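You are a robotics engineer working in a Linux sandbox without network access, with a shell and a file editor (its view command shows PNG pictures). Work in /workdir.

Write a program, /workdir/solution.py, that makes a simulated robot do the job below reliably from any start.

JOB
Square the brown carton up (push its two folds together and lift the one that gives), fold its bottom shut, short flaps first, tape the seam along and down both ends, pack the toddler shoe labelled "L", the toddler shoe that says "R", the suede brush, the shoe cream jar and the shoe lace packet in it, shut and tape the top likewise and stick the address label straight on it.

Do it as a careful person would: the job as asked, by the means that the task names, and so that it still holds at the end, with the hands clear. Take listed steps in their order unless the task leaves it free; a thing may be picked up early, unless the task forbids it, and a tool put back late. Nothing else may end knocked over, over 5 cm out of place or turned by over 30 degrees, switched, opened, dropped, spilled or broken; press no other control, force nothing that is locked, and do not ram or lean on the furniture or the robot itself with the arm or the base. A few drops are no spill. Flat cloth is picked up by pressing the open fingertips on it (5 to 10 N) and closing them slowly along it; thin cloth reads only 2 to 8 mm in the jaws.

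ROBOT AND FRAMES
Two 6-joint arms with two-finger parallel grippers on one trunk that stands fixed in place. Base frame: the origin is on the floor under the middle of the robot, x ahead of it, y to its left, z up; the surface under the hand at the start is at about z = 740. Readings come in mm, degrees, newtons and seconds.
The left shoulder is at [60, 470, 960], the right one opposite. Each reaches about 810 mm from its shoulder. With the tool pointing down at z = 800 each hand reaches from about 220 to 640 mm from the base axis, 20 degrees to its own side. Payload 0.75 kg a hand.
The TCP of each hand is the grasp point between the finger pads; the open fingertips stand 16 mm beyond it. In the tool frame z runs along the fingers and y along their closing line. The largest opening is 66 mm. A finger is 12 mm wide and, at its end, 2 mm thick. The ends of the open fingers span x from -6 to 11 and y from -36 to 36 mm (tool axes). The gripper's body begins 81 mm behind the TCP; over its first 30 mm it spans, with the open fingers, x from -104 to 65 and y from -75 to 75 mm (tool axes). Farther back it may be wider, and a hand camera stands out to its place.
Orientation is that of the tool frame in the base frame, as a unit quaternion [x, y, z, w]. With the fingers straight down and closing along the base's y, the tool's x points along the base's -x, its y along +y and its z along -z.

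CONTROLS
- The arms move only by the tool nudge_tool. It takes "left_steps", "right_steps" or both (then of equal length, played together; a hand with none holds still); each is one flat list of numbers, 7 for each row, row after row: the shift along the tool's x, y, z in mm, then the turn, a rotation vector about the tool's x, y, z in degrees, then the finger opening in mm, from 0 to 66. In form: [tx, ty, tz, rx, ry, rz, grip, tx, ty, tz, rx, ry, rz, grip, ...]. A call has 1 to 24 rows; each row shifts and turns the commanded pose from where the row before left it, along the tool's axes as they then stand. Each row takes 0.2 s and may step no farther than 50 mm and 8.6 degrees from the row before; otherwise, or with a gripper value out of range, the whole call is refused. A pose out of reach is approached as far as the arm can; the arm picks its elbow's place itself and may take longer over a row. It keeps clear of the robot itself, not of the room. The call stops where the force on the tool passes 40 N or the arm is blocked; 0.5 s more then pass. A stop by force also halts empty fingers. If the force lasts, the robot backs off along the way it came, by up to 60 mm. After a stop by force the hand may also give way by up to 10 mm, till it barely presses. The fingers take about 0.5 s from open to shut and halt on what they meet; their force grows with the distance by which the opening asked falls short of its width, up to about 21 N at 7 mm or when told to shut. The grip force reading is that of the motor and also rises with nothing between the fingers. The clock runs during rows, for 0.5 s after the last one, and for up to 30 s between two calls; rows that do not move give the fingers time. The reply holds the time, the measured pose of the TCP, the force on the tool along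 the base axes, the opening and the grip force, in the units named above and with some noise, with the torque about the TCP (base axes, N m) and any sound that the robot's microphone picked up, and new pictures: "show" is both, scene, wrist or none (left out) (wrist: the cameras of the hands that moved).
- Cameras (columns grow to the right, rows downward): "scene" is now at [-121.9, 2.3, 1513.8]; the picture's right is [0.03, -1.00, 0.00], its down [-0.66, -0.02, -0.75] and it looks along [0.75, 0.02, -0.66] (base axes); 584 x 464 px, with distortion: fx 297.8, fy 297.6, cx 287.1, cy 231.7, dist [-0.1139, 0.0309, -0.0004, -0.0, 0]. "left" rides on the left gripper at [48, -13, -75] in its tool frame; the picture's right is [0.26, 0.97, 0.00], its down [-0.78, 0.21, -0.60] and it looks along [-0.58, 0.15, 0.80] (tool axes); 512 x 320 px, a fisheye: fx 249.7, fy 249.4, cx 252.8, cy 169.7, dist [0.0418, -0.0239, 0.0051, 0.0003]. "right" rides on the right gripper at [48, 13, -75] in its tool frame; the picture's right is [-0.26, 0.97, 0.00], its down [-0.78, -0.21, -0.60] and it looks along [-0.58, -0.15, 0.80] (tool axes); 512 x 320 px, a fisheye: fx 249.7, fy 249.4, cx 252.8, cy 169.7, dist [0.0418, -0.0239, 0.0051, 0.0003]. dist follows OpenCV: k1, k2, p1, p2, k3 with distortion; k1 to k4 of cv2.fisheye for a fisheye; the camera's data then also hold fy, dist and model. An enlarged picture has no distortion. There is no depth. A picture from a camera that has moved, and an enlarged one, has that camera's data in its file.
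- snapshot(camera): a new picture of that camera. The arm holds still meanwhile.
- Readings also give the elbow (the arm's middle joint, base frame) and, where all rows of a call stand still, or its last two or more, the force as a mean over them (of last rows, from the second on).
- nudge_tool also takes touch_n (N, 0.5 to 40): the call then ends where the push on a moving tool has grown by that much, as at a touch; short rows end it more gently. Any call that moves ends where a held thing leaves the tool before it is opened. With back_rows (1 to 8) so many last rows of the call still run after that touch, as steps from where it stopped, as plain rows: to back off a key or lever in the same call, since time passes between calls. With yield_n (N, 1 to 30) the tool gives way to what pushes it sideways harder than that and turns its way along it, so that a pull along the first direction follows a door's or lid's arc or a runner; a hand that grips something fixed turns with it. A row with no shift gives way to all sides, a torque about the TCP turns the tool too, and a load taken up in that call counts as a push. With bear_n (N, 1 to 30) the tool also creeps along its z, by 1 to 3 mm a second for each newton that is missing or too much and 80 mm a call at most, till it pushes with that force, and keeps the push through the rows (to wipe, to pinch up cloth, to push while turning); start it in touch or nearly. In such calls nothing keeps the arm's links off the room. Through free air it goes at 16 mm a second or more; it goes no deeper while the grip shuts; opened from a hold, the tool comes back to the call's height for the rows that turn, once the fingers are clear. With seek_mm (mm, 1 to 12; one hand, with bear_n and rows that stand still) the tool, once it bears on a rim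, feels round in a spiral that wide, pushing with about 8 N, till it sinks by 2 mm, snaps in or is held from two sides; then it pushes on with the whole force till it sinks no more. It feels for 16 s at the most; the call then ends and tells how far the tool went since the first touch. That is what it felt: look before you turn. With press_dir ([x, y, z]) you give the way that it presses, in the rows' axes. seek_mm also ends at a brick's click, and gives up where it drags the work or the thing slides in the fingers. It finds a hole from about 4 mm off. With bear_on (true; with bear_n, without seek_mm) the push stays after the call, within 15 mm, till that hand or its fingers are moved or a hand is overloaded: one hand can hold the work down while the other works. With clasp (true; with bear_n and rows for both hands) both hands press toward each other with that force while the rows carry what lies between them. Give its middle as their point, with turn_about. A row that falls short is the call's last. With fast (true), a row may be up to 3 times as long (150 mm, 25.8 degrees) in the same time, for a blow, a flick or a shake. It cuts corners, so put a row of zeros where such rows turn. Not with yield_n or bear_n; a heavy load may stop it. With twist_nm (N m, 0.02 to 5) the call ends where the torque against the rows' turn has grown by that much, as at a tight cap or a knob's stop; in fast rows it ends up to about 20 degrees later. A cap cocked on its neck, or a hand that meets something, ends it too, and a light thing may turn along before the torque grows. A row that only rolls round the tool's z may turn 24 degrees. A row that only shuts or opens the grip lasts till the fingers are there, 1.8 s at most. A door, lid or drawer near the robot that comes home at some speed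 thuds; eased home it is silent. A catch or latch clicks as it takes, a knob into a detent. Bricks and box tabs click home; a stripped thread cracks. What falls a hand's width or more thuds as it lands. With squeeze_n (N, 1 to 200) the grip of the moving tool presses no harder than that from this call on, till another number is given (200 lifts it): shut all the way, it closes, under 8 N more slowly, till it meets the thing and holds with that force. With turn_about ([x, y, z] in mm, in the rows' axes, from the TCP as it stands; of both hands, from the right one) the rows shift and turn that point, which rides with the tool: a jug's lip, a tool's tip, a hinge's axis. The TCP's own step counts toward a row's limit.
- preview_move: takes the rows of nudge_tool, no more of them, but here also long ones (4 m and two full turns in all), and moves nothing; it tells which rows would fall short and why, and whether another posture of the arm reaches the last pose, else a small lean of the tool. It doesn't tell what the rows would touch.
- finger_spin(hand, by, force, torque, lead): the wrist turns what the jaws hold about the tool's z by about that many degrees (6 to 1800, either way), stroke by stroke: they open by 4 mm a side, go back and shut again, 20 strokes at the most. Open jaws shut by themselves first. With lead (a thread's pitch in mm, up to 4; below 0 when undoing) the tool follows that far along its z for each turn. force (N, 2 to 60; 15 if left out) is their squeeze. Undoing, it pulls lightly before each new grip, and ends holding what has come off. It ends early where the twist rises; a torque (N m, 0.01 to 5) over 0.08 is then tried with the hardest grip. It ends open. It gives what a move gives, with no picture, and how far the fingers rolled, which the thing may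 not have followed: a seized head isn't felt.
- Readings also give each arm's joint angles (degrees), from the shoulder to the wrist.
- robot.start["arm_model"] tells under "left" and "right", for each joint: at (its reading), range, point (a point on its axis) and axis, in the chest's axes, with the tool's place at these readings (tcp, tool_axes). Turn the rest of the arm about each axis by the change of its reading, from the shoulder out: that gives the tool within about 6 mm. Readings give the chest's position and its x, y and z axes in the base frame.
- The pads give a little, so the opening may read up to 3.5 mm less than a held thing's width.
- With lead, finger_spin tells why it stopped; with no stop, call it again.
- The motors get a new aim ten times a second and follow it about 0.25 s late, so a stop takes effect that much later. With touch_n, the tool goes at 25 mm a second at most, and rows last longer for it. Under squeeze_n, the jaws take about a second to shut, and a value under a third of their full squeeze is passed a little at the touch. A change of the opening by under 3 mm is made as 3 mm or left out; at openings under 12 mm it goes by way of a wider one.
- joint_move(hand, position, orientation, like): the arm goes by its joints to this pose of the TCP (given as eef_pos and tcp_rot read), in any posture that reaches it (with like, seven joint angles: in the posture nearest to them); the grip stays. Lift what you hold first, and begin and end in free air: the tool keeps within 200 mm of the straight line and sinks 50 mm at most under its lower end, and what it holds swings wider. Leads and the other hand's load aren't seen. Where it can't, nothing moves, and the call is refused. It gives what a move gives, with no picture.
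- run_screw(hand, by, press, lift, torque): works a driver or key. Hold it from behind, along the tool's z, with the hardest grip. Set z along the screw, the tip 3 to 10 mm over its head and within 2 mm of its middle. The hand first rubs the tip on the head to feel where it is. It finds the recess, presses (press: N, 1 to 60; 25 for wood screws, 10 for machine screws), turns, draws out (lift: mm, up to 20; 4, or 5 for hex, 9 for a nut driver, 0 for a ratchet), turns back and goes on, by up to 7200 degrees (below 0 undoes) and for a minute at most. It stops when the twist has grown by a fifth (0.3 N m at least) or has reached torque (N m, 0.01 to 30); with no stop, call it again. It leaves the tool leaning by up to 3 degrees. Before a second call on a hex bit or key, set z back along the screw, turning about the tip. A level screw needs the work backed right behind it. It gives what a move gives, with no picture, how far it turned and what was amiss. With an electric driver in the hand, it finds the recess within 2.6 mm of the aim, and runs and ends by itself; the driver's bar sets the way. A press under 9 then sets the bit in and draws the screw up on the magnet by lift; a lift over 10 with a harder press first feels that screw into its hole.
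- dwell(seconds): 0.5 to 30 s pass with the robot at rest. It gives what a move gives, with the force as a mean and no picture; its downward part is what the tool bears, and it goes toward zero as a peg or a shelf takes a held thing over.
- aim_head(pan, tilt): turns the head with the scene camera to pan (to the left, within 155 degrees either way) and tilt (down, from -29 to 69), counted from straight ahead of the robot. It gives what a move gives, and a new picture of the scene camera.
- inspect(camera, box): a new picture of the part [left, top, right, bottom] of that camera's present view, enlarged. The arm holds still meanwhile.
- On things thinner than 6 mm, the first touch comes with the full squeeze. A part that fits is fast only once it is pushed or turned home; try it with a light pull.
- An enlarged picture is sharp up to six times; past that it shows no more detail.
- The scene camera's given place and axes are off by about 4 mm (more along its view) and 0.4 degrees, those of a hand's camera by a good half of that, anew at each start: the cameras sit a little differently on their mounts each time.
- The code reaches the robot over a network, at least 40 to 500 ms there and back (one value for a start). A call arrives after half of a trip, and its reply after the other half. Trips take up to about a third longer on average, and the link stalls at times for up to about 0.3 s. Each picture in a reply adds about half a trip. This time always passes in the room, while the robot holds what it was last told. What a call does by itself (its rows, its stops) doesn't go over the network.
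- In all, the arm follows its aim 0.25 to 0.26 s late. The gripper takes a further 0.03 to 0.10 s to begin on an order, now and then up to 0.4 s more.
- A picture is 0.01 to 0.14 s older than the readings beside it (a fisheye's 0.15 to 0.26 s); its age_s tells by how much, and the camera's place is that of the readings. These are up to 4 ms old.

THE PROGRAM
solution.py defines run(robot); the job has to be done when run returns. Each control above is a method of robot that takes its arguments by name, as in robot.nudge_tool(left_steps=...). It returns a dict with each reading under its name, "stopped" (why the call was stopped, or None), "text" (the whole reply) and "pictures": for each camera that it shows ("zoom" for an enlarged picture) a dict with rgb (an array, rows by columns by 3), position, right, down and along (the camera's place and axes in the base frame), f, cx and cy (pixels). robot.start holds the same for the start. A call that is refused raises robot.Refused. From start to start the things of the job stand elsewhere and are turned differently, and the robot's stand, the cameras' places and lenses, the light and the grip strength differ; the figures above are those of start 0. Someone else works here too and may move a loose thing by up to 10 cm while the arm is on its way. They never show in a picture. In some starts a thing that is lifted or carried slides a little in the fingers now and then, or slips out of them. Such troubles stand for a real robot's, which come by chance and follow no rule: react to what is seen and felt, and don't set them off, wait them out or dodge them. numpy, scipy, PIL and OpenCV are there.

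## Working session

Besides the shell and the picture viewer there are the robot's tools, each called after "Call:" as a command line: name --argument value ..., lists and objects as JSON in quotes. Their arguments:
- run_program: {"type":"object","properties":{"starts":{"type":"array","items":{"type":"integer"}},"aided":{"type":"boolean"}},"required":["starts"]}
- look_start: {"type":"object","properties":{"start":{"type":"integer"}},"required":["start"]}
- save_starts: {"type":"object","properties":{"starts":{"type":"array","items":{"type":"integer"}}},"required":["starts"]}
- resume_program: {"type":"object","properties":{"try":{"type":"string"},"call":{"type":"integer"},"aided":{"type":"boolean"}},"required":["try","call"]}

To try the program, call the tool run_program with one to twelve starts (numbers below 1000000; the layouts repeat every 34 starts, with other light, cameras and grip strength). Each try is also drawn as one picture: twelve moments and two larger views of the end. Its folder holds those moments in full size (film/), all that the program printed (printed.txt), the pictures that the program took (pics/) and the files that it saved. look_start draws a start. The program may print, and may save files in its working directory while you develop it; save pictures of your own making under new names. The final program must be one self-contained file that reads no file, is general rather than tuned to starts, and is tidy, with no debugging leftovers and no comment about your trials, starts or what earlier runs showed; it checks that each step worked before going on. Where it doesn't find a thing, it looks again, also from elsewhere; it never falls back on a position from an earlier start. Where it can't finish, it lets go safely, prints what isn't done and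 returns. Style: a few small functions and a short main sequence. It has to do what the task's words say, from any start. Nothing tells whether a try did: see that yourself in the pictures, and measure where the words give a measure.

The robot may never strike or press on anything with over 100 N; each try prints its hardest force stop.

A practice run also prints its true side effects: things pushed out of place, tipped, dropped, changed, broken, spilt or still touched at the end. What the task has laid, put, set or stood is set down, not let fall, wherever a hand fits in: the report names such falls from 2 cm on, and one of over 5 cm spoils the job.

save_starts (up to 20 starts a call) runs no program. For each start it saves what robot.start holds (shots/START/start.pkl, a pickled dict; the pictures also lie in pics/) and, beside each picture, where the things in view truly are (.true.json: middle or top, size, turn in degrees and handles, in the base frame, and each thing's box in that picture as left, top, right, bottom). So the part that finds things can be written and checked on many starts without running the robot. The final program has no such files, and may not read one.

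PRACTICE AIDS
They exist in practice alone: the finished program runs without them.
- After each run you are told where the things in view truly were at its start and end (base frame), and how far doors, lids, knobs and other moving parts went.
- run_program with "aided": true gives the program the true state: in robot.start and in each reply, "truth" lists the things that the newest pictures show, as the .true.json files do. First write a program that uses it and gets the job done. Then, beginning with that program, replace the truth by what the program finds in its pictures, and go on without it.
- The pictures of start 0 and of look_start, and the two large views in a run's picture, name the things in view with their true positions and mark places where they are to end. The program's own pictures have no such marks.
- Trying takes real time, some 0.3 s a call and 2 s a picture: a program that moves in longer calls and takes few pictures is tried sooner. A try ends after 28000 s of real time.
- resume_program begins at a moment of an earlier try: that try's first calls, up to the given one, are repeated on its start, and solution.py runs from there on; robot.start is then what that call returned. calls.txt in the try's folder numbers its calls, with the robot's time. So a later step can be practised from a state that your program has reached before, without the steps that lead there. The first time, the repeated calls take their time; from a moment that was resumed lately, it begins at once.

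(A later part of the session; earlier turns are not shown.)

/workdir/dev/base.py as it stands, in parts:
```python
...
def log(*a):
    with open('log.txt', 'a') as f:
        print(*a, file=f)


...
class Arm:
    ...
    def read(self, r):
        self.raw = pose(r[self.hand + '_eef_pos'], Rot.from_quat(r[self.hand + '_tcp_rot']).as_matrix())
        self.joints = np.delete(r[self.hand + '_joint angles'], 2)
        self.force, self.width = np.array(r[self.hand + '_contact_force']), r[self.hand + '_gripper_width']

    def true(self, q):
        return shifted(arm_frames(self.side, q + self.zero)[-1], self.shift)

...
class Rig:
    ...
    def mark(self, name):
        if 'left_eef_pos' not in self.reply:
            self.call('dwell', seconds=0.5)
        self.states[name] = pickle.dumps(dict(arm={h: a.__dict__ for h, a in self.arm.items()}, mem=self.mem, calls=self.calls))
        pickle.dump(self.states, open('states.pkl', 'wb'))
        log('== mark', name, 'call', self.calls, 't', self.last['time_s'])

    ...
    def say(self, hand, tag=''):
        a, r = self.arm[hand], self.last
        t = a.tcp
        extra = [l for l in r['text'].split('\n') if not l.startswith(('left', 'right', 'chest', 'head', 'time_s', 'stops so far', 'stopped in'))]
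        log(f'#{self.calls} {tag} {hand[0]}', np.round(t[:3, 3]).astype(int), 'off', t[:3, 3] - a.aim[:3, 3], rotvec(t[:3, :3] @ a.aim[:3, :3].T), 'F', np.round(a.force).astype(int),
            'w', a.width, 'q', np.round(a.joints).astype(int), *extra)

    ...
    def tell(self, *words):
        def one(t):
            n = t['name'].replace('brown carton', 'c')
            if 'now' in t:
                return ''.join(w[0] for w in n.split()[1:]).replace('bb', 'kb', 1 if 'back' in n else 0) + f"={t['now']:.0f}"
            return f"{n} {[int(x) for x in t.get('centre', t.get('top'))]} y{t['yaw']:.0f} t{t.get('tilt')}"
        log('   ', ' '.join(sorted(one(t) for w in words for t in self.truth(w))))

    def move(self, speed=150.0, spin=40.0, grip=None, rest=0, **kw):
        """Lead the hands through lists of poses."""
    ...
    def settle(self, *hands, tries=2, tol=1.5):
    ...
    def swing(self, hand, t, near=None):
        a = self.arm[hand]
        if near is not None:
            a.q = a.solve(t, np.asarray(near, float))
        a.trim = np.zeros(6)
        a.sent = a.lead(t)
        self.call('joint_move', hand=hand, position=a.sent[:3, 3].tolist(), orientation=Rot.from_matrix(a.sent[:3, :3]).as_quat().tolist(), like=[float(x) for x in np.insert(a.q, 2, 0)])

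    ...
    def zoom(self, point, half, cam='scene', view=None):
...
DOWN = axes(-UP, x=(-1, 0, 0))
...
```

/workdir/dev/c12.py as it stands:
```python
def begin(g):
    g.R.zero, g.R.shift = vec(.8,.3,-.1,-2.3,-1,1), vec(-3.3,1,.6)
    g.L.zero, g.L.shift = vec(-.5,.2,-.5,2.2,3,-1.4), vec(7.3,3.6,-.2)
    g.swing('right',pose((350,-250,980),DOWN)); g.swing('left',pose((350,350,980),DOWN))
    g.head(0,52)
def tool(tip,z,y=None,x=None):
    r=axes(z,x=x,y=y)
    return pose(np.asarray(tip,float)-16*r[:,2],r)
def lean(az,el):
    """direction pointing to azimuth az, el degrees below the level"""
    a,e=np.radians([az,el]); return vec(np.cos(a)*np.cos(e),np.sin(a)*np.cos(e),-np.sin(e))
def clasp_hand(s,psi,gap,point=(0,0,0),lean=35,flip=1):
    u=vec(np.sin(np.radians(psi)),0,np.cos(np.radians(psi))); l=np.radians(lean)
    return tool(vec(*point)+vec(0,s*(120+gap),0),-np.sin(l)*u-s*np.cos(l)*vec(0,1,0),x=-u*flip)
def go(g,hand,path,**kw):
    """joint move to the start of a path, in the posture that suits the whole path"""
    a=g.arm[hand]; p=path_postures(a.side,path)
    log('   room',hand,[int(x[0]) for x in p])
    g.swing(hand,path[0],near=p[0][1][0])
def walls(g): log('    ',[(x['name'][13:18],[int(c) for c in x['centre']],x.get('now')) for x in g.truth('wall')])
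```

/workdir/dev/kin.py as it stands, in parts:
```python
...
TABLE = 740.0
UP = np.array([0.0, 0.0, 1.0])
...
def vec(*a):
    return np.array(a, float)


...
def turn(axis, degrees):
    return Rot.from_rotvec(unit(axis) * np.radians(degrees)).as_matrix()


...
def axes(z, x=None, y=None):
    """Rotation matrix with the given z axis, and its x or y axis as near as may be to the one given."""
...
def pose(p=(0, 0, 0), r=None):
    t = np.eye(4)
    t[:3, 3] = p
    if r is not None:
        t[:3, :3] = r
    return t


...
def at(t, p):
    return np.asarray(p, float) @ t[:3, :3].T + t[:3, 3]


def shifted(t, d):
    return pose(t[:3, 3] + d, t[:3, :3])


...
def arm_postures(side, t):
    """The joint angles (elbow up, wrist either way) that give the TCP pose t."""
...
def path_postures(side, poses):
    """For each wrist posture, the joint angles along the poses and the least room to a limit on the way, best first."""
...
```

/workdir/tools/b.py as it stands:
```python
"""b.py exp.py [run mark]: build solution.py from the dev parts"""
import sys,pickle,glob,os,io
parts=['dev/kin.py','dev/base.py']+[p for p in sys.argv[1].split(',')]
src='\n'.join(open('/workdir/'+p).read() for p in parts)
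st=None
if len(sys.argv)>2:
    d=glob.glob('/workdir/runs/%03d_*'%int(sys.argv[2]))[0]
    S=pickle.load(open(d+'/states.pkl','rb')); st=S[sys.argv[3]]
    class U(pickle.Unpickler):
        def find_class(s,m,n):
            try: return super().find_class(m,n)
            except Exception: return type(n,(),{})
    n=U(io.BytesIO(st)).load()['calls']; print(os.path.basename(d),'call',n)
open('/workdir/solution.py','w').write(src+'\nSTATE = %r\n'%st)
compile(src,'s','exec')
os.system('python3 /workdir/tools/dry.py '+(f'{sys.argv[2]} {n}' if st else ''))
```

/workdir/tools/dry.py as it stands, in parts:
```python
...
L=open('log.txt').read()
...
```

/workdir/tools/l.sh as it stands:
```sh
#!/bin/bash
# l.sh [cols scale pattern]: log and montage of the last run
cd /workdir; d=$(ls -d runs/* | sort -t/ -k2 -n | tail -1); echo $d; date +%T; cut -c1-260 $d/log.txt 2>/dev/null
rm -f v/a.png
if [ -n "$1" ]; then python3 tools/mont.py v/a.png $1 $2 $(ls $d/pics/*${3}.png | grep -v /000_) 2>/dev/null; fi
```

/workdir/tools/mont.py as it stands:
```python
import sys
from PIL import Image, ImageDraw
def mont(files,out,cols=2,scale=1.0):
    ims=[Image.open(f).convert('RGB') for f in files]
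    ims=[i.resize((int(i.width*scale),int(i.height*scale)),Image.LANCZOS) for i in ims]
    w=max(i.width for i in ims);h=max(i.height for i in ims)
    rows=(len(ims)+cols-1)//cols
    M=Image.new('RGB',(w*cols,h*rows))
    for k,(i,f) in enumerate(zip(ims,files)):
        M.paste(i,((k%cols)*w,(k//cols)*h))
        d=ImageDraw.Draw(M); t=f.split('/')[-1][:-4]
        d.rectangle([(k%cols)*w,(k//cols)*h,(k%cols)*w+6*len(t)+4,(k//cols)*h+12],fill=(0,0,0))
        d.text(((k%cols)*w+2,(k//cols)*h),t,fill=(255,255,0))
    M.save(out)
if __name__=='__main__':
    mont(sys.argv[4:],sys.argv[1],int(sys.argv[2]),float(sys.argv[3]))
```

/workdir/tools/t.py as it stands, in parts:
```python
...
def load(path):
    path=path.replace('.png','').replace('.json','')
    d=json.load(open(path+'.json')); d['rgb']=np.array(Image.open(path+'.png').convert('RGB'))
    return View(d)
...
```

View /workdir/v/a.png

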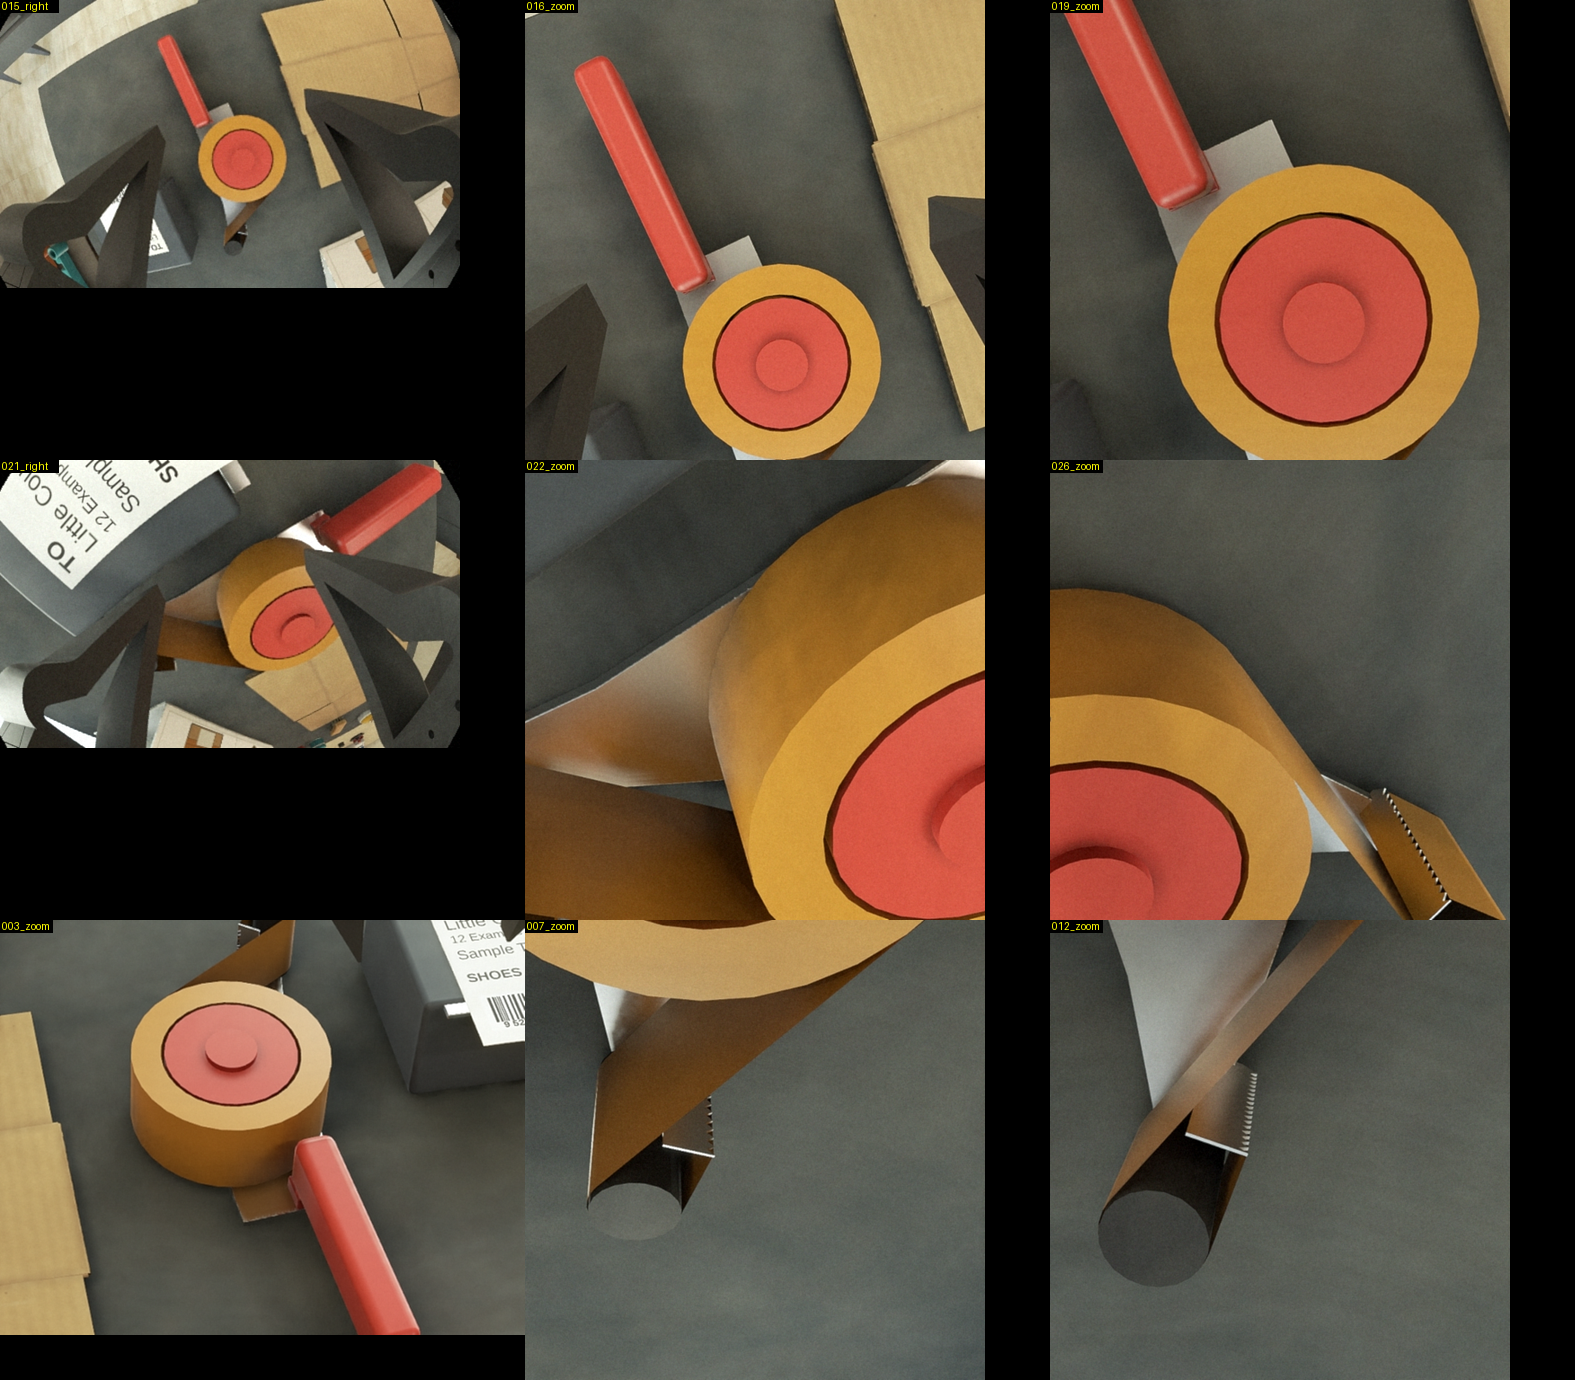

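```bash
cd /workdir; cat > /tmp/r4.py <<'E'
import sys; sys.path.insert(0,'/workdir/tools')
from t import *
def tool(tip,z,y=None,x=None):
    r=axes(z,x=x,y=y); return pose(np.asarray(tip,float)-16*r[:,2],r)
def hand(p,t,phi,rho,flip,gx):
    f=np.radians(phi); x=-(np.cos(f)*UP+np.sin(f)*t); y=-(np.cos(f)*t-np.sin(f)*UP)
    G=pose(p,np.c_[x,y,np.cross(x,y)])@pose((-142,51.5,1))
    r=np.radians(rho)
    return G@tool(vec(gx,-15,0)+12*vec(np.cos(r),0,-np.sin(r)),(np.cos(r),0,-np.sin(r)),y=(0,flip,0))
AZ=[75,90,105,120,135,150,165,180,255,270,285,300,315,330]
for top in (930,848):
 for c in ((380,-60),(420,0)):
  print(top,c)
  for rho,gx in ((-90,-50),(-70,-50),(-50,-60),(-35,-80),(22,-55),(50,-50),(70,-50),(90,-50)):
    row=[]
    for az in AZ:
        t=vec(np.cos(np.radians(az)),np.sin(np.radians(az)),0); C=vec(*c,top)
        keys=[(-140,-45,8),(-135,5,12),(-110,11,25),(0,11,35),(110,11,35),(135,0,55),(135,-45,55)]
        best=-99
        for flip in (1,-1):
            p=path_postures(-1,[hand(C+s*t+h*UP,t,phi,rho,flip,gx) for s,h,phi in keys])
            if p: best=max(best,p[0][0])
        row.append('  .' if best<-50 else '%3d'%best)
    print('   rho %5.1f'%rho,*row)
print('            ',*['%3d'%a for a in AZ])
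E
python3 /tmp/r4.py
```

```text
930 (380, -60)
   rho -90.0   .   .   .   .   .   .   .   .   .  18  10  20   6  13
   rho -70.0   .   .   .   .   .   .   .   .   .  -2  17  19  22 -36
   rho -50.0   .   .   .   .   .   .   .   .   .   .   7  11  23   .
   rho -35.0   .   .   .   .   .   .   .   .   .   .   .  30  27   .
   rho  22.0   .   .   .   .   .   .   .   .   .   .   .   .   .   .
   rho  50.0   .   .   .   .  10  20  10   2   .   .   .   .   .   .
   rho  70.0   .   .   .   . -24  27  27  16   .   .   .   .   .   .
   rho  90.0   .   .   .  23  11   7  18  11   .   .   .   .   .   .
930 (420, 0)
   rho -90.0   .   .   .   .   .   .   .   .   .   .  15  18   7  12
   rho -70.0   .   .   .   .   .   .   .   .   .   .  -5  35  -8  -8
   rho -50.0   .   .   .   .   .   .   .   .   .   .   .  15  27   .
   rho -35.0   .   .   .   .   .   .   .   .   .   .   .   .   .   .
   rho  22.0   .   .   .   .   .   .   .   .   .   .   .   .   .   .
   rho  50.0   .   .   .   .   .  26  20   .   .   .   .   .   .   .
   rho  70.0   .   .   .   .  -8  -7  35  -4   .   .   .   .   .   .
   rho  90.0   .   .   .   .  12   7  18  15   .   .   .   .   .   .
848 (380, -60)
   rho -90.0   .   .   .   .   .   .   .   .   .  13  21  29  23  26
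   rho -70.0   .   .   .   .   .   .   .   .   .  -1   1  -9 -30 -21
   rho -50.0   .   .   .   .   .   .   .   .   .  14 -24 -22  14  11
   rho -35.0   .   .   .   .   .   .   .   .   .   .  20  20  25   .
   rho  22.0   .   .   .   .   .  19  29   9   .   .   .   .   .   .
   rho  50.0   .   .   .   .  16   9 -28 -39   .   .   .   .   .   .
   rho  70.0   .   .   .   1 -25 -32  -5  -2   .   .   .   .   .   .
   rho  90.0   .   .   .  15  25  23  28  21   .   .   .   .   .   .
848 (420, 0)
   rho -90.0   .   .   .   .   .   .   .   .   .   .  12  27  23  20
   rho -70.0   .   .   .   .   .   .   .   .   .   .  -2 -11 -13 -29
   rho -50.0   .   .   .   .   .   .   .   .   .   .   .  -1  20   .
   rho -35.0   .   .   .   .   .   .   .   .   .   .   .  -6   .   .
   rho  22.0   .   .   .   .   .   .   .   .   .   .   .   .   .   .
   rho  50.0   .   .   .   .   .  18  -5   .   .   .   .   .   .   .
   rho  70.0   .   .   .   . -27 -14 -11  -2   .   .   .   .   .   .
   rho  90.0   .   .   . -11  20  23  27  13   .   .   .   .   .   .
              75  90 105 120 135 150 165 180 255 270 285 300 315 330
```

```bash
cd /workdir; cat tools/dry.py; cat dev/e10.py; python3 - <<'E'
import json,glob,math
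for s in range(34):
    d=json.load(open(glob.glob(f'/workdir/shots/{s}/*scene*.true.json')[0]))
    if s==12:
        for t in (d if isinstance(d,list) else d.get('things',d)): print({k:v for k,v in t.items() if k!='box'})
E
```

```text
"""dry.py [run call]: run solution.py on a purely kinematic robot (reach check)"""
import sys,os,runpy,tempfile,pickle,copy
sys.path.insert(0,'/workdir/tools')
from t import *
class Fake:
    class Refused(Exception): pass
    def __init__(s,start):
        s.start=start; s.r=copy.deepcopy({k:v for k,v in start.items() if k!='pictures'}); s.pics=pickle.load(open('/workdir/shots/12/start.pkl','rb'))['pictures']
        s.T={h:pose(start[h+'_eef_pos'],Rot.from_quat(start[h+'_tcp_rot']).as_matrix()) for h in ('left','right')}
    def set(s,h,T,near=None):
        side=1 if h=='left' else -1
        near=np.delete(s.r[h+'_joint angles'] if near is None else near,2)
        qs=[near+(q-near+180)%360-180 for q in arm_postures(side,T)]
        s.T[h]=T
        if not qs: print('UNREACHABLE',h,T[:3,3]); return
        q=min(qs,key=lambda q:abs(q-near).sum())
        if np.abs(q-near).max()>25: print('JUMP',h,near,q)
        s.r[h+'_joint angles']=list(np.insert(q,2,0)); s.r[h+'_eef_pos']=list(T[:3,3]); s.r[h+'_tcp_rot']=list(Rot.from_matrix(T[:3,:3]).as_quat())
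    def out(s,**k):
        s.r['stopped']=None; s.r['text']=''
        return dict(copy.deepcopy(s.r),pictures=dict(s.pics,zoom=s.pics['scene']))
    def nudge_tool(s,**k):
        for h in ('left','right'):
            rows=np.reshape(k.get(h+'_steps',[]),(-1,7))
            for r in rows:
                assert np.linalg.norm(r[:3])<=50 and np.linalg.norm(r[3:6])<=8.6,('ROW',h,r)
                s.set(h,s.T[h]@pose(r[:3],from_rotvec(r[3:6]))); s.r[h+'_gripper_width']=r[6]
        s.r['time_s']+=0.5+0.2*max(len(k.get(h+'_steps',[])) for h in ('left','right'))/7
        return s.out()
    def joint_move(s,hand,position,orientation,like):
        s.set(hand,pose(position,Rot.from_quat(orientation).as_matrix()),like); s.r['time_s']+=3; return s.out()
    def __getattr__(s,n): return lambda **k: s.out()
ns=runpy.run_path('/workdir/solution.py')
if len(sys.argv)>2:
    start=[t for t in trace(int(sys.argv[1])) if t['n']==int(sys.argv[2])][0]['r']
else:
    start=pickle.load(open('/workdir/shots/%s/start.pkl'%(sys.argv[1] if len(sys.argv)>1 else 12),'rb'))
os.chdir(tempfile.mkdtemp())
try: ns['run'](Fake(start)); print('dry ok')
except Exception as e:
    import traceback; tb=traceback.extract_tb(e.__traceback__); print('DRY FAIL',repr(e),[ (f.lineno,f.line[:100]) for f in tb if 'solution' in f.filename][1:3])
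L=open('log.txt').read()
print(L if os.environ.get('V') else ' '.join(l.strip() for l in L.split('\n') if 'room' in l))
def main(g):
    g.move(right=shifted(g.R.aim,vec(0,-8,0)),speed=60,rest=1)
    T=g.L.aim
    P=lambda z: tool((445,70,z),lean(-80,60),y=(1,0,0))
    g.move(left=[shifted(T,vec(0,25,60)),tool((445,270,960),lean(-80,60),y=(1,0,0)),P(950)],rest=1); g.tell('carton'); g.settle('left')
    g.move(left=P(906),speed=30,rest=2); g.say('left'); g.tell('carton')
    g.move(right=shifted(g.R.aim,vec(0,-80,0)),speed=60,rest=2); g.tell('carton')
    g.mark('held')
    c=[t for t in g.truth('right bottom flap')][0]; log(c)
    H=np.array(c['pivot']); H[2]=835
    def F(a,r=55):
        d=vec(-np.cos(np.radians(a)),np.sin(np.radians(a)),0); n=vec(-np.sin(np.radians(a)),-np.cos(np.radians(a)),0)
        return tool(H+r*d+4*n,lean(np.interp(a,[0,90,160],[70,20,-10]),15),x=(0,0,-1))
    g.move(right=[tool((350,-110,900),lean(70,30),x=(0,0,-1)),F(-25)],rest=1); g.settle('right'); g.say('right')
    g.move(right=[F(a) for a in range(-20,91,10)],speed=80,rest=2); g.say('right'); g.tell('carton')
    g.zoom(vec(400,70,830),200)
    g.move(right=[F(a) for a in range(80,-11,-10)],speed=80,rest=5); g.say('right'); g.tell('carton')
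    g.move(right=[F(a) for a in range(0,141,10)],speed=80,rest=2); g.say('right'); g.tell('carton')
    g.mark('over')
    g.move(right=[F(a) for a in range(130,19,-10)],speed=80,rest=5); g.say('right'); g.tell('carton')
    g.zoom(vec(400,70,830),200)
    g.move(left=P(950),speed=60,rest=5); g.tell('carton')
    g.zoom(vec(400,70,830),200)Traceback (most recent call last):
  File "<stdin>", line 3, in <module>
IndexError: list index out of range
```

```bash
cd /workdir; ls shots/12 shots/12/* | head -20; ls pics | head
```

```text
shots/12/start.pkl

shots/12:
pics
start.pkl

shots/12/pics:
000_left.json
000_left.png
000_left.true.json
000_right.json
000_right.png
000_right.true.json
000_scene.json
000_scene.png
000_scene.true.json
```

```bash
cd /workdir; python3 - <<'E'
import json,glob,math
d=json.load(open('shots/12/pics/000_scene.true.json'))
print(type(d), d.keys() if isinstance(d,dict) else '')
for t in (d if isinstance(d,list) else d.get('things',d)): print({k:v for k,v in t.items() if k not in('box','box_px')})
E
```

```text
<class 'dict'> dict_keys(['time_s', 'things'])
{'name': 'brown carton', 'centre': [441.0, 100.0, 742.0], 'size': [240.0, 101.0, 4.0], 'yaw': -90.0, 'tilt': 0, 'foot_top_z': [740.0, 743.0]}
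{'name': 'toddler shoe', 'centre': [371.0, 385.0, 762.0], 'size': [130.0, 56.0, 44.0], 'yaw': 0.0, 'tilt': 0, 'foot_top_z': [740.0, 784.0]}
{'name': 'brown carton inside', 'top': [396.0, 100.0, 828.0], 'size': [228.0, 158.0], 'yaw': -90.0}
{'name': 'toddler shoe', 'centre': [669.0, 396.0, 762.0], 'size': [130.0, 56.0, 44.0], 'yaw': -71.0, 'tilt': 0, 'foot_top_z': [740.0, 784.0]}
{'name': 'suede brush', 'centre': [504.0, 267.0, 754.0], 'size': [95.0, 34.0, 28.0], 'yaw': -34.0, 'tilt': 0, 'foot_top_z': [740.0, 768.0]}
{'name': 'shoe cream jar', 'centre': [558.0, 453.0, 759.0], 'size': [52.0, 52.0, 38.0], 'yaw': -73.0, 'tilt': 0, 'foot_top_z': [740.0, 778.0]}
{'name': 'shoe lace packet', 'centre': [606.0, 263.0, 751.0], 'size': [75.0, 40.0, 22.0], 'yaw': -88.0, 'tilt': 0, 'foot_top_z': [740.0, 762.0]}
{'name': 'address label', 'centre': [511.0, -450.0, 815.0], 'size': [76.0, 114.0, 0.0], 'yaw': -90.0, 'tilt': 0, 'foot_top_z': [814.0, 816.0]}
{'name': 'brown carton back bottom flap', 'centre': [347.0, -70.0, 752.0], 'handles': [[312.0, -109.0, 752.0]], 'moves': 'turns', 'axis': [0.0, -1.0, 0.0], 'pivot': [390.0, -70.0, 752.0], 'now': 0.0, 'shut_open': [90.0, 0.0]}
{'name': 'brown carton back wall', 'centre': [441.0, -70.0, 752.0], 'moves': 'turns', 'axis': [-1.0, 0.0, 0.0], 'pivot': [441.0, -190.0, 750.0], 'now': 178.0, 'shut_open': [90.0, 0.0]}
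{'name': 'brown carton front bottom flap', 'centre': [347.0, 100.0, 742.0], 'handles': [[312.0, 139.0, 742.0]], 'moves': 'turns', 'axis': [0.0, 1.0, 0.0], 'pivot': [390.0, 100.0, 742.0], 'now': 0.0, 'shut_open': [90.0, 0.0]}
{'name': 'brown carton back top flap', 'centre': [535.0, -70.0, 752.0], 'handles': [[570.0, -70.0, 752.0]], 'moves': 'turns', 'axis': [0.0, 1.0, 0.0], 'pivot': [492.0, -70.0, 752.0], 'now': 0.0, 'shut_open': [90.0, 0.0]}
{'name': 'brown carton left bottom flap', 'centre': [351.0, 135.0, 749.0], 'handles': [[316.0, 108.0, 750.0]], 'moves': 'turns', 'axis': [0.0, -1.0, 0.03], 'pivot': [394.0, 135.0, 749.0], 'now': 0.0, 'shut_open': [90.0, 0.0]}
{'name': 'brown carton left wall', 'centre': [441.0, 135.0, 749.0], 'moves': 'turns', 'axis': [-1.0, 0.0, 0.0], 'pivot': [441.0, 50.0, 750.0], 'now': 2.0, 'shut_open': [90.0, 0.0]}
{'name': 'red tape gun', 'centre': [455.0, -298.0, 769.0], 'size': [307.0, 125.0, 58.0], 'yaw': 5.0, 'tilt': 0, 'foot_top_z': [740.0, 798.0], 'handles': [[363.0, -323.0, 769.0]]}
{'name': 'brown carton front top flap', 'centre': [535.0, 100.0, 742.0], 'handles': [[570.0, 100.0, 742.0]], 'moves': 'turns', 'axis': [0.0, -1.0, 0.0], 'pivot': [492.0, 100.0, 742.0], 'now': 0.0, 'shut_open': [90.0, 0.0]}
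```

```bash
cd /workdir; cat > tools/lay.py <<'E'
import sys; sys.path.insert(0,'/workdir/tools')
from t import *
def things(s):
    out={}
    for c in ('scene','left','right'):
        for t in json.load(open(f'/workdir/shots/{s}/pics/000_{c}.true.json'))['things']:
            n=t['name']
            if n=='toddler shoe' and n in out and out[n]['centre']!=t['centre']: n='toddler shoe2'
            out.setdefault(n,t)
    return out
if __name__=='__main__':
  for s in range(34):
    T=things(s); f=lambda n:'(%3d,%4d,%4d)'%(*T[n]['centre'][:2],T[n]['yaw']) if n in T else '      --       '
    print('%2d'%s,*[f(n) for n in ('brown carton','red tape gun','address label','toddler shoe','toddler shoe2','suede brush','shoe cream jar','shoe lace packet')], T.get('brown carton',{}).get('size'))
E
python3 tools/lay.py
```

```text
 0       --              --              --        (495, 393,  10) (397, 305,  -2) (623, 498, 156) (760, 372,  80) (566, 298, -78) None
 1 (491,  50, -90)       --        (561,-500, -90) (421, 335,   0) (442, 242,-177) (556, 344,   0) (688, 317,-165) (557, 415,  34) [240.0, 101.0, 4.0]
 2 (345,  90, -76)       --        (431,-477, -77) (372, 405, -15) (340, 291, -21) (561, 193, 132) (507, 426, 123) (598, 303,  82) [240.0, 101.0, 4.0]
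 3 (425,  62, -85)       --        (584,-511,-126) (529, 390, -32) (398, 285,  -4) (543, 228, 167) (646, 190,  45) (730, 298, -54) [240.0, 101.0, 4.0]
 4 (379,  73, -84)       --        (438,-505, -74) (437, 442,  31) (357, 272,  12) (537, 288, -42) (568, 185, 160) (672, 327, 176) [240.0, 101.0, 4.0]
 5       --        (455,-198,   5) (511,-350, -90) (371, 485,   0) (508, 403,  88) (619, 366,-153) (494, 570,  88) (649, 442,-176) None
 6 (395,  34,-105)       --        (557,-560,-104) (336, 232,  -6) (511, 263,   8) (564,  72,  70) (409, 382,-106) (690, 264, 150) [240.0, 101.0, 4.0]
 7 (441, 200, -90) (455,-198,   5) (511,-350, -90) (371, 485,   0) (330, 391, -23) (506, 379,-109) (595, 498,-172) (680, 501,-179) [240.0, 101.0, 4.0]
 8 (491, 150, -90) (505,-248,   5) (561,-400, -90) (421, 435,   0) (421, 345,   0) (459, 537,-103) (709, 463,  49) (643, 372, 168) [240.0, 101.0, 4.0]
 9       --        (505,-248,   5) (561,-400, -90) (421, 435,   0) (421, 345,   0) (604, 336,  19) (395, 525, -80) (614, 521, -98) None
10 (441,   0, -90)       --        (511,-550, -90) (371, 285,   0) (371, 195,   0) (623, 100,  63) (675, 202, -39) (554, 365, -57) [240.0, 101.0, 4.0]
11 (491, 150, -90)       --        (561,-400, -90) (421, 435,   0) (628, 525,  92) (641, 346, -95) (717, 429,-109) (546, 458, 126) [240.0, 101.0, 4.0]
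12 (441, 100, -90) (455,-298,   5) (511,-450, -90) (371, 385,   0) (669, 396, -71) (504, 267, -34) (558, 453, -73) (606, 263, -88) [240.0, 101.0, 4.0]
13 (441, 150, -90)       --        (511,-400, -90) (371, 435,   0) (371, 345,   0) (600, 522, -69) (493, 466, 170) (631, 392,  68) [240.0, 101.0, 4.0]
14       --        (455,-298,   5) (511,-450, -90) (371, 385,   0) (524, 276,  19) (663, 342, -45) (418, 470,-177) (545, 447,-123) None
15 (421,  76, -75)       --        (551,-480, -88) (454, 350,  -2) (429, 449,  -6) (308, 328,-126) (618, 338, -11) (612, 243,-119) [240.0, 101.0, 4.0]
16 (389,  16, -92)       --        (558,-518,-120) (383, 346, -19) (383, 211, 157) (559, 191,-104) (645, 308,-124) (527, 397,  84) [240.0, 101.0, 4.0]
17 (487, 167, -83) (587,-212,  -2) (565,-377, -82) (471, 487, -13) (789, 499,-165) (712, 225,-114) (647, 489,  27) (510, 348,  -4) [240.0, 101.0, 4.0]
18       --              --        (444,-560, -98) (316, 316,  21) (344, 214,  -2) (655, 150, 149) (483, 209,-144) (584, 358,  87) None
19       --              --        (414,-578, -99) (366, 306,  -3) (350, 192, -10) (627, 211, -73) (625, 339,  15) (547, 274, -93) None
20 (476, 123, -86)       --        (386,-451, -82) (401, 458,   1) (411, 307, -12) (598, 312,  35) (542, 537, -61) (706, 307, 142) [240.0, 101.0, 4.0]
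21 (334,  26, -93)       --        (435,-533,-111) (320, 361, -11) (432, 228, -20) (583, 221,  65) (586, 415,  91) (494, 435, -28) [240.0, 101.0, 4.0]
22 (406,  71, -89)       --        (602,-538, -60) (349, 369,  -9) (366, 276,   0) (504, 261,-102) (492, 434, 140) (605, 307, 111) [240.0, 101.0, 4.0]
23 (441, 100, -90) (455,-298,   5) (511,-450, -90) (371, 385,   0) (371, 295,   0) (659, 282,-126) (436, 478, -21) (559, 353, 167) [240.0, 101.0, 4.0]
24       --              --        (567,-492, -66) (394, 437,   9) (393, 271,  -8) (624, 122,  85) (644, 299,  54) (512, 348, -65) None
25 (422,  32, -79)       --        (427,-526, -96) (366, 342,   8) (395, 237,-166) (477, 441,  47) (713, 240, 134) (612, 304,  35) [240.0, 101.0, 4.0]
26 (372, 187, -74)       --        (547,-385, -77) (338, 497,  13) (432, 395,  12) (608, 415,-145) (506, 504,  15) (624, 562, -92) [240.0, 101.0, 4.0]
27 (290, 147, -79) (418,-230,  12) (556,-433, -81) (334, 442,   8) (390, 352,  10) (433, 541, -50) (569, 262,  17) (618, 419, 128) [240.0, 101.0, 4.0]
28       --        (474,-173,  -8) (524,-363,-122) (440, 502, -11) (339, 399,   8) (439, 605, 167) (321, 572, -20) (555, 435,  75) None
29       --        (456,-154,  -1) (394,-378,-116) (348, 482, -11) (586, 264,  94) (485, 428, 140) (406, 583, 140) (600, 451, 154) None
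30 (441, 100, -90)       --        (511,-450, -90) (371, 385,   0) (319, 288, -24) (505, 342,  87) (602, 464,-139) (679, 367, 139) [240.0, 101.0, 4.0]
31 (349, 162, -75)       --        (613,-485, -57) (356, 356,   7) (528, 272,   4) (695, 306,  32) (345, 466,-153) (527, 447,  57) [240.0, 101.0, 4.0]
32 (412, 116, -66)       --        (496,-479, -86) (350, 399,  28) (371, 295,   0) (608, 399, -96) (527, 351, -49) (486, 472,  38) [240.0, 101.0, 4.0]
33       --        (455,-298,   5) (511,-450, -90) (371, 385,   0) (371, 295,   0) (554, 350, -65) (624, 152, 173) (670, 313, 178) None
```

```bash
cd /workdir; cat > dev/j1.py <<'E'
def point(tip, az, el, roll=0):
    r = turn(UP, az) @ turn((0, 1, 0), el - 90) @ DOWN @ turn(UP, roll)
    return pose(np.asarray(tip, float) - 16 * r[:, 2], r)

def flat_frame(x, y, yaw):
    return pose((x, y, TABLE), turn(UP, yaw))

def back(t, d):
    return t @ pose((0, 0, -d))

def square(g, F):
    stop = F @ point((0, 127, 3), -90, 66, 180)
    def fold(a, gap=0):
        c, s = np.cos(np.radians(a)), np.sin(np.radians(a))
        return F @ point((-25 * c, -115 - 172 * c - gap, max(172 * s - 6, 3)), 90 - 30 * s, 72 - 24 * s)
    arc = [fold(a) for a in range(4, 81, 4)]
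    go(g, 'left', [shifted(stop, UP * 200), stop])
    go(g, 'right', [shifted(fold(0, 14), UP * 200), fold(0, 14)] + arc)
    out = at(F, (0, 6, 0)) - F[:3, 3]
    g.move(left=shifted(stop, out + UP * 25), right=shifted(fold(0, 16), UP * 25), grip=dict(left=50, right=0)); g.settle('left', 'right')
    g.move(left=shifted(stop, out), right=fold(0, 16), speed=40, rest=1); g.settle('left', 'right')
    g.move(left=stop, right=fold(0), speed=20, rest=1); g.say('left'); g.say('right'); g.tell('wall')
    g.move(right=arc[:5], speed=40, rest=1); g.tell('wall')
    g.move(right=arc[5:], speed=70, rest=1); g.say('left'); g.say('right'); g.tell('carton')
    top = lambda y, z: F @ point((0, y, z), -60, 62)
    g.move(left=[shifted(stop, 5 * out + UP * 40), shifted(stop, 12 * out + UP * 150), F @ point((0, 150, 240), -75, 62, 90), top(-20, 220)], grip=0); g.settle('left'); g.tell('carton')
    g.move(left=top(-20, 163), speed=30, rest=1); g.say('left'); g.tell('carton')
    g.move(left=top(22, 165), right=[fold(85), fold(88)], speed=40, rest=1); g.say('left'); g.tell('carton')
    return F @ pose((0, 0, 88.5), axes((-1, 0, 0), x=UP))

def short_flap(C, end, a, r=45, across=0, roll=0):
    a_ = np.radians(a)
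    tip = vec(across, end * (122 - r * np.sin(a_) + 5 * np.cos(a_)), 47 + r * np.cos(a_) + 5 * np.sin(a_))
    return C @ point(tip, -90 * end, np.interp(a, [0, 135], [42, 62]), roll)

def lock(g, C):
    F = lambda a: short_flap(C, -1, a, across=0, roll=90)
    F = lambda a: short_flap(C, -1, a, roll=-90)
    arc = [F(a) for a in range(-20, 136, 13)]
    away = C[:3, 1] * -60
    g.move(right=[shifted(g.R.aim, away), shifted(F(-20), away / 2), F(-20)]); g.settle('right'); g.say('right')
    g.move(right=arc, speed=70, rest=2); g.say('right'); g.tell('carton')
    g.move(right=[F(110), back(F(110), 120)], rest=2); g.tell('carton')

def main(g):
    begin(g)
    C = square(g, flat_frame(441, 100, 0))
    g.mark('held')
    lock(g, C)
    g.move(left=shifted(g.L.aim, UP * 60), rest=2); g.tell('carton')
    g.zoom(C[:3, 3], 200)
E
cat > /tmp/fix.py <<'E'
import re
s=open('/workdir/dev/c12.py').read()
s=s.replace("    g.swing('right',pose((350,-250,980),DOWN)); g.swing('left',pose((350,350,980),DOWN))\n","")
open('/workdir/dev/c12.py','w').write(s)
E
python3 /tmp/fix.py; V=1 python3 tools/b.py dev/c12.py,dev/j1.py
```

```text
DRY FAIL RuntimeError('left out of reach [439.4 266.3 977.9] [ 18.5   5.2 104.2  26.3  56.4 182.4]') [(438, 'C = square(g, flat_frame(441, 100, 0))'), (417, 'g.move(left=[shifted(stop, 5 * out + UP * 40), shifted(stop, 12 * out + UP * 150), F @ point((0, 150')]
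   room left [32, 19]
   room right [30, 12]
#7  l [443 231 759] off [ 2.5 -2.6  1. ] [-0.1 -0.4  0.1] F [ 0  1 -1] w 50.0 q [ 24  34 107  38  33  82] 
#7  r [ 418 -189  759] off [2.1 2.8 1.1] [ 0.2 -0.3  0. ] F [0 0 0] w 0.0 q [ 30  35 103  30  36 -82] 
    
    
#9  l [443 231 759] off [ 2.5 -2.6  1. ] [-0.1 -0.4  0.1] F [ 0  1 -1] w 50.0 q [ 24  34 107  38  33  82] 
#9  r [433 -52 915] off [ 1.2  2.1 -0.6] [ 0.2 -0.2 -0.1] F [0 0 0] w 0.0 q [ 43  23  97  32  23 -41] 
    
== mark end call 9 t 17.8
```

```bash
cd /workdir; sed -i 's/-75, 62, 90), top/-75, 62, -90), top/' dev/j1.py; V=1 python3 tools/b.py dev/c12.py,dev/j1.py | grep -v '^ *$'
```

```text
dry ok
   room left [32, 19]
   room right [30, 12]
#7  l [443 231 759] off [ 2.5 -2.6  1. ] [-0.1 -0.4  0.1] F [ 0  1 -1] w 50.0 q [ 24  34 107  38  33  82] 
#7  r [ 418 -189  759] off [2.1 2.8 1.1] [ 0.2 -0.3  0. ] F [0 0 0] w 0.0 q [ 30  35 103  30  36 -82] 
#9  l [443 231 759] off [ 2.5 -2.6  1. ] [-0.1 -0.4  0.1] F [ 0  1 -1] w 50.0 q [ 24  34 107  38  33  82] 
#9  r [433 -52 915] off [ 1.2  2.1 -0.6] [ 0.2 -0.2 -0.1] F [0 0 0] w 0.0 q [ 43  23  97  32  23 -41] 
#13  l [435  88 912] off [-2.1  1.1 -4.7] [ 0.3  0.4 -0.1] F [ 0  1 -1] w 0.0 q [ 44  22  92  10  37 -23] 
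#14  l [438 130 930] off [ 0.5  1.6 10.7] [-0.8 -1.   0.2] F [ 0  1 -1] w 0.0 q [ 40  16 100  13  35 -29] 
== mark held call 14 t 30.7
#17  r [343 -54 828] off [-0.   0.1 -0.3] [-0.  0.  0.] F [0 0 0] w 0.0 q [  59   46  124 -165   82   -3] 
#18  r [402  11 827] off [ 1.6  0.2 -1.1] [-0.1  0.2 -0.1] F [0 0 0] w 0.0 q [  65   53   99 -138   68  -19] 
== mark end call 21 t 45.099999999999994
```

```bash
cd /workdir; python3 - <<'E'
s=open('dev/c12.py').read()
s=s.replace("""    log('   room',hand,[int(x[0]) for x in p])
    g.swing(hand,path[0],near=p[0][1][0])""","""    if not p: raise RuntimeError(f'{hand} no path {[(t[:3,3].round().tolist()) for t in path if not arm_postures(a.side,t)]}')
    p.sort(key=lambda f: np.abs(f[1][0]-a.q).max()+np.abs(f[1][:,3]).mean()+30*max(0,12-f[0]))
    log('   room',hand,[int(x[0]) for x in p],'from',a.q.round(),'to',p[0][1][0].round(),'end',p[0][1][-1].round())
    g.swing(hand,path[0],near=p[0][1][0])""")
open('dev/c12.py','w').write(s)
s=open('dev/j1.py').read()
s=s.replace("""    F = lambda a: short_flap(C, -1, a, across=0, roll=90)
""","")
s=s.replace("""    g.move(right=[shifted(g.R.aim, away), shifted(F(-20), away / 2), F(-20)]); g.settle""","""    g.move(right=shifted(g.R.aim, away)); go(g, 'right', [shifted(F(-20), away)] + arc)
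    g.move(right=F(-20)); g.settle""")
open('dev/j1.py','w').write(s)
E
V=1 python3 tools/b.py dev/c12.py,dev/j1.py | grep room
```

```text
   room left [32, 19] from [ 18.  -9. 105.   0.  85.  18.] to [ 22.  13.  96.  25.  64. 102.] end [ 22.  35. 106.  39.  37.  81.]
   room right [30, 12] from [55. 30. 60.  0. 92. 54.] to [ 30.  13.  95.  17.  64. -67.] end [ 44.  22.  98.  29.  22. -39.]
   room right [1, -22] from [ 39.  18. 103.  40.  23. -51.] to [  54.   45.  135. -174.   90.    0.] end [  66.   53.   99. -140.   68.  -18.]
```

```bash
cd /workdir; sed -i 's/short_flap(C, -1, a, roll=-90)/short_flap(C, -1, a, roll=90)/' dev/j1.py;  V=1 python3 tools/b.py dev/c12.py,dev/j1.py | grep -e room -e dry
```

```text
dry ok
   room left [32, 19] from [ 18.  -9. 105.   0.  85.  18.] to [ 22.  13.  96.  25.  64. 102.] end [ 22.  35. 106.  39.  37.  81.]
   room right [30, 12] from [55. 30. 60.  0. 92. 54.] to [ 30.  13.  95.  17.  64. -67.] end [ 44.  22.  98.  29.  22. -39.]
   room right [14, -22] from [ 39.  18. 103.  40.  23. -51.] to [ 54.  45. 135.   6. -90.   0.] end [ 66.  53.  99.  40. -68. -18.]
```

Call:
run_program --starts '[12]' --aided true

```text
start 12: the program ran to its end; ended at 53 s after 27 calls; force stops 0; side effects: none; picture: runs/027_start12/film.png
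truly, at the start (base frame, mm): brown carton middle [441.0, 100.0, 742.0], turned -90.0 degrees; toddler shoe middle [371.0, 385.0, 762.0], turned 0.0 degrees; brown carton inside top [396.0, 100.0, 828.0], turned -90.0 degrees; toddler shoe middle [669.0, 396.0, 762.0], turned -71.0 degrees; suede brush middle [504.0, 267.0, 754.0], turned -34.0 degrees; shoe cream jar middle [558.0, 453.0, 759.0], turned -73.0 degrees; shoe lace packet middle [606.0, 263.0, 751.0], turned -88.0 degrees; address label middle [511.0, -450.0, 815.0], turned -90.0 degrees; brown carton back bottom flap middle [347.0, -70.0, 752.0], turned to 0.0 degrees (shut 90.0, open 0.0); brown carton back wall middle [441.0, -70.0, 752.0], turned to 178.0 degrees (shut 90.0, open 0.0); brown carton front bottom flap middle [347.0, 100.0, 742.0], turned to 0.0 degrees (shut 90.0, open 0.0); brown carton back top flap middle [535.0, -70.0, 752.0], turned to 0.0 degrees (shut 90.0, open 0.0); brown carton left bottom flap middle [351.0, 135.0, 749.0], turned to 0.0 degrees (shut 90.0, open 0.0); brown carton left wall middle [441.0, 135.0, 749.0], turned to 2.0 degrees (shut 90.0, open 0.0); red tape gun middle [455.0, -298.0, 769.0], turned 5.0 degrees; brown carton front top flap middle [535.0, 100.0, 742.0], turned to 0.0 degrees (shut 90.0, open 0.0)
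truly, at the end (base frame, mm): brown carton middle [457.0, 114.0, 742.0], turned -82.0 degrees; toddler shoe middle [371.0, 385.0, 762.0], turned 0.0 degrees; brown carton inside top [413.0, 108.0, 829.0], turned -82.0 degrees; toddler shoe middle [669.0, 396.0, 762.0], turned -71.0 degrees; suede brush middle [508.0, 281.0, 754.0], turned -33.0 degrees; shoe cream jar middle [558.0, 453.0, 759.0], turned -73.0 degrees; shoe lace packet middle [608.0, 264.0, 751.0], turned -86.0 degrees; address label middle [511.0, -450.0, 815.0], turned -90.0 degrees; brown carton back bottom flap middle [388.0, -67.0, 751.0], turned to 0.5 degrees (shut 90.0, open 0.0); brown carton right bottom flap middle [397.0, -101.0, 745.0], turned to -0.1 degrees (shut 90.0, open 0.0); brown carton back wall middle [481.0, -54.0, 752.0], turned to 178.0 degrees (shut 90.0, open 0.0); brown carton front bottom flap middle [364.0, 101.0, 742.0], turned to 0.1 degrees (shut 90.0, open 0.0); brown carton left bottom flap middle [363.0, 136.0, 748.0], turned to 0.2 degrees (shut 90.0, open 0.0); brown carton left wall middle [452.0, 149.0, 749.0], turned to 2.0 degrees (shut 90.0, open 0.0); brown carton back top flap middle [574.0, -41.0, 751.0], turned to 0.5 degrees (shut 90.0, open 0.0); brown carton left top flap middle [541.0, 162.0, 748.0], turned to 0.4 degrees (shut 90.0, open 0.0)
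truly, parts that move: brown carton back bottom flap turns from 90 (shut) to 0 (open) degrees: 0 at the start, 0 to 0.5 on the way, 0.5 at the end; brown carton back wall turns from 90 (shut) to 0 (open) degrees: 178 at the start, 178 to 178 on the way, 178 at the end; brown carton front bottom flap turns from 90 (shut) to 0 (open) degrees: 0 at the start, 0 to 0.1 on the way, 0.1 at the end; brown carton back top flap turns from 90 (shut) to 0 (open) degrees: 0 at the start, 0 to 0.5 on the way, 0.5 at the end; brown carton left bottom flap turns from 90 (shut) to 0 (open) degrees: 0 at the start, 0 to 0.2 on the way, 0.2 at the end; brown carton left wall turns from 90 (shut) to 0 (open) degrees: 2 at the start, 2 to 2 on the way, 2 at the end; brown carton front top flap turns from 90 (shut) to 0 (open) degrees: 0 at the start, 0 to 0 on the way, -0 at the end; brown carton left top flap turns from 90 (shut) to 0 (open) degrees: 0 at the start, 0 to 0.4 on the way, 0.4 at the end
```

```bash
cd /workdir; tools/l.sh
```

```text
runs/027_start12
22:08:34
   room left [32, 19] from [ 18.  -9. 105.   0.  85.  18.] to [ 22.  13.  96.  25.  64. 102.] end [ 22.  35. 106.  39.  37.  81.]
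   room right [30, 12] from [55. 30. 60.  0. 92. 54.] to [ 30.  13.  95.  17.  64. -67.] end [ 44.  22.  98.  29.  22. -39.]
#9  l [445 234 758] off [3.6 0.8 0.7] [ 0.1 -0.4  0.3] F [-8  7  6] w 50.4 q [ 23  34 107  37  33  82]
#9  r [ 420 -196  758] off [ 3.7 -4.1 -0.7] [-0.5 -0.2 -0.6] F [-7 -8  2] w 0.0 q [ 30  35 104  29  36 -81]
    bw=178 lw=2
    bw=178 lw=2
#11 STOP stopped in row 13 (right hand): the arm was blocked (hand on something outside); the comma r [ 475 -161  898] off [  43.5 -106.5  -17.6] [-2.6  1.2 -6.4] F [-2 -2 -2] w 0.0 q [ 30  19 106  40  24 -55]
#11  l [454 247 759] off [12.7 13.8  1.3] [ 0.3 -0.4  2.4] F [-3  2  3] w 49.4 q [ 22  34 107  37  32  83]
#11  r [ 475 -161  898] off [0. 0. 0.] [0. 0. 0.] F [-2 -2 -2] w 0.0 q [ 30  19 106  40  24 -55]
    btf=0 bw=178 c [466, 119, 784] y-82 t21 c inside [418, 143, 865] y-82 tNone fbf=0 ftf=0 kbf=0 lbf=0 ltf=0 lw=2
    btf=0 bw=178 c [457, 114, 742] y-82 t0 c inside [413, 108, 829] y-82 tNone fbf=0 kbf=0 lbf=0 ltf=0 lw=2
#16  l [441  92 915] off [ 4.1  5.9 -2. ] [ 0.3 -0.   0.8] F [ 0 -2  4] w 0.0 q [ 43  22  92   9  37 -22]
    bw=178 c [457, 114, 742] y-82 t0 c inside [413, 108, 829] y-82 tNone fbf=0 ftf=-0 kbf=0 lbf=0 ltf=0 lw=2
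#17  l [446 140 915] off [ 8.6 11.4 -4.5] [0.9 0.2 1.5] F [ 8 -5 -2] w 0.0 q [ 38  18  99  12  36 -29]
    btf=0 bw=178 c [457, 114, 742] y-82 t0 c inside [413, 108, 829] y-82 tNone fbf=0 ftf=-0 kbf=0 lbf=0 ltf=0 lw=2
== mark held call 17 t 39.0
   room right [14, -22] from [ 39.  18. 103.  40.  23. -51.] to [ 54.  45. 135.   6. -90.   0.] end [ 66.  53.  99.  40. -68. -18.]
#22  r [340 -54 821] off [-2.5  0.  -7.7] [-0.7  0.5 -0.1] F [ 2  2 -5] w 0.0 q [ 60  47 124  15 -80  -3]
#23  r [343 -33 828] off [-57.6 -43.1  -0.1] [ 0.   0.1 15.3] F [ 0 -6  4] w 0.0 q [ 63  47 120  22 -76  -5] the right forearm leant on something, up to 10 N
    btf=0 bw=178 c [457, 114, 742] y-82 t0 c inside [413, 108, 829] y-82 tNone fbf=0 ftf=-0 kbf=0 lbf=0 ltf=0 lw=2
    btf=0 bw=178 c [457, 114, 742] y-82 t0 c inside [413, 108, 829] y-82 tNone fbf=0 ftf=-0 kbf=0 lbf=0 ltf=0 lw=2
    btf=0 bw=178 c [457, 114, 742] y-82 t0 c inside [413, 108, 829] y-82 tNone fbf=0 ftf=-0 kbf=0 lbf=0 ltf=0 lw=2
== mark end call 27 t 52.7
```

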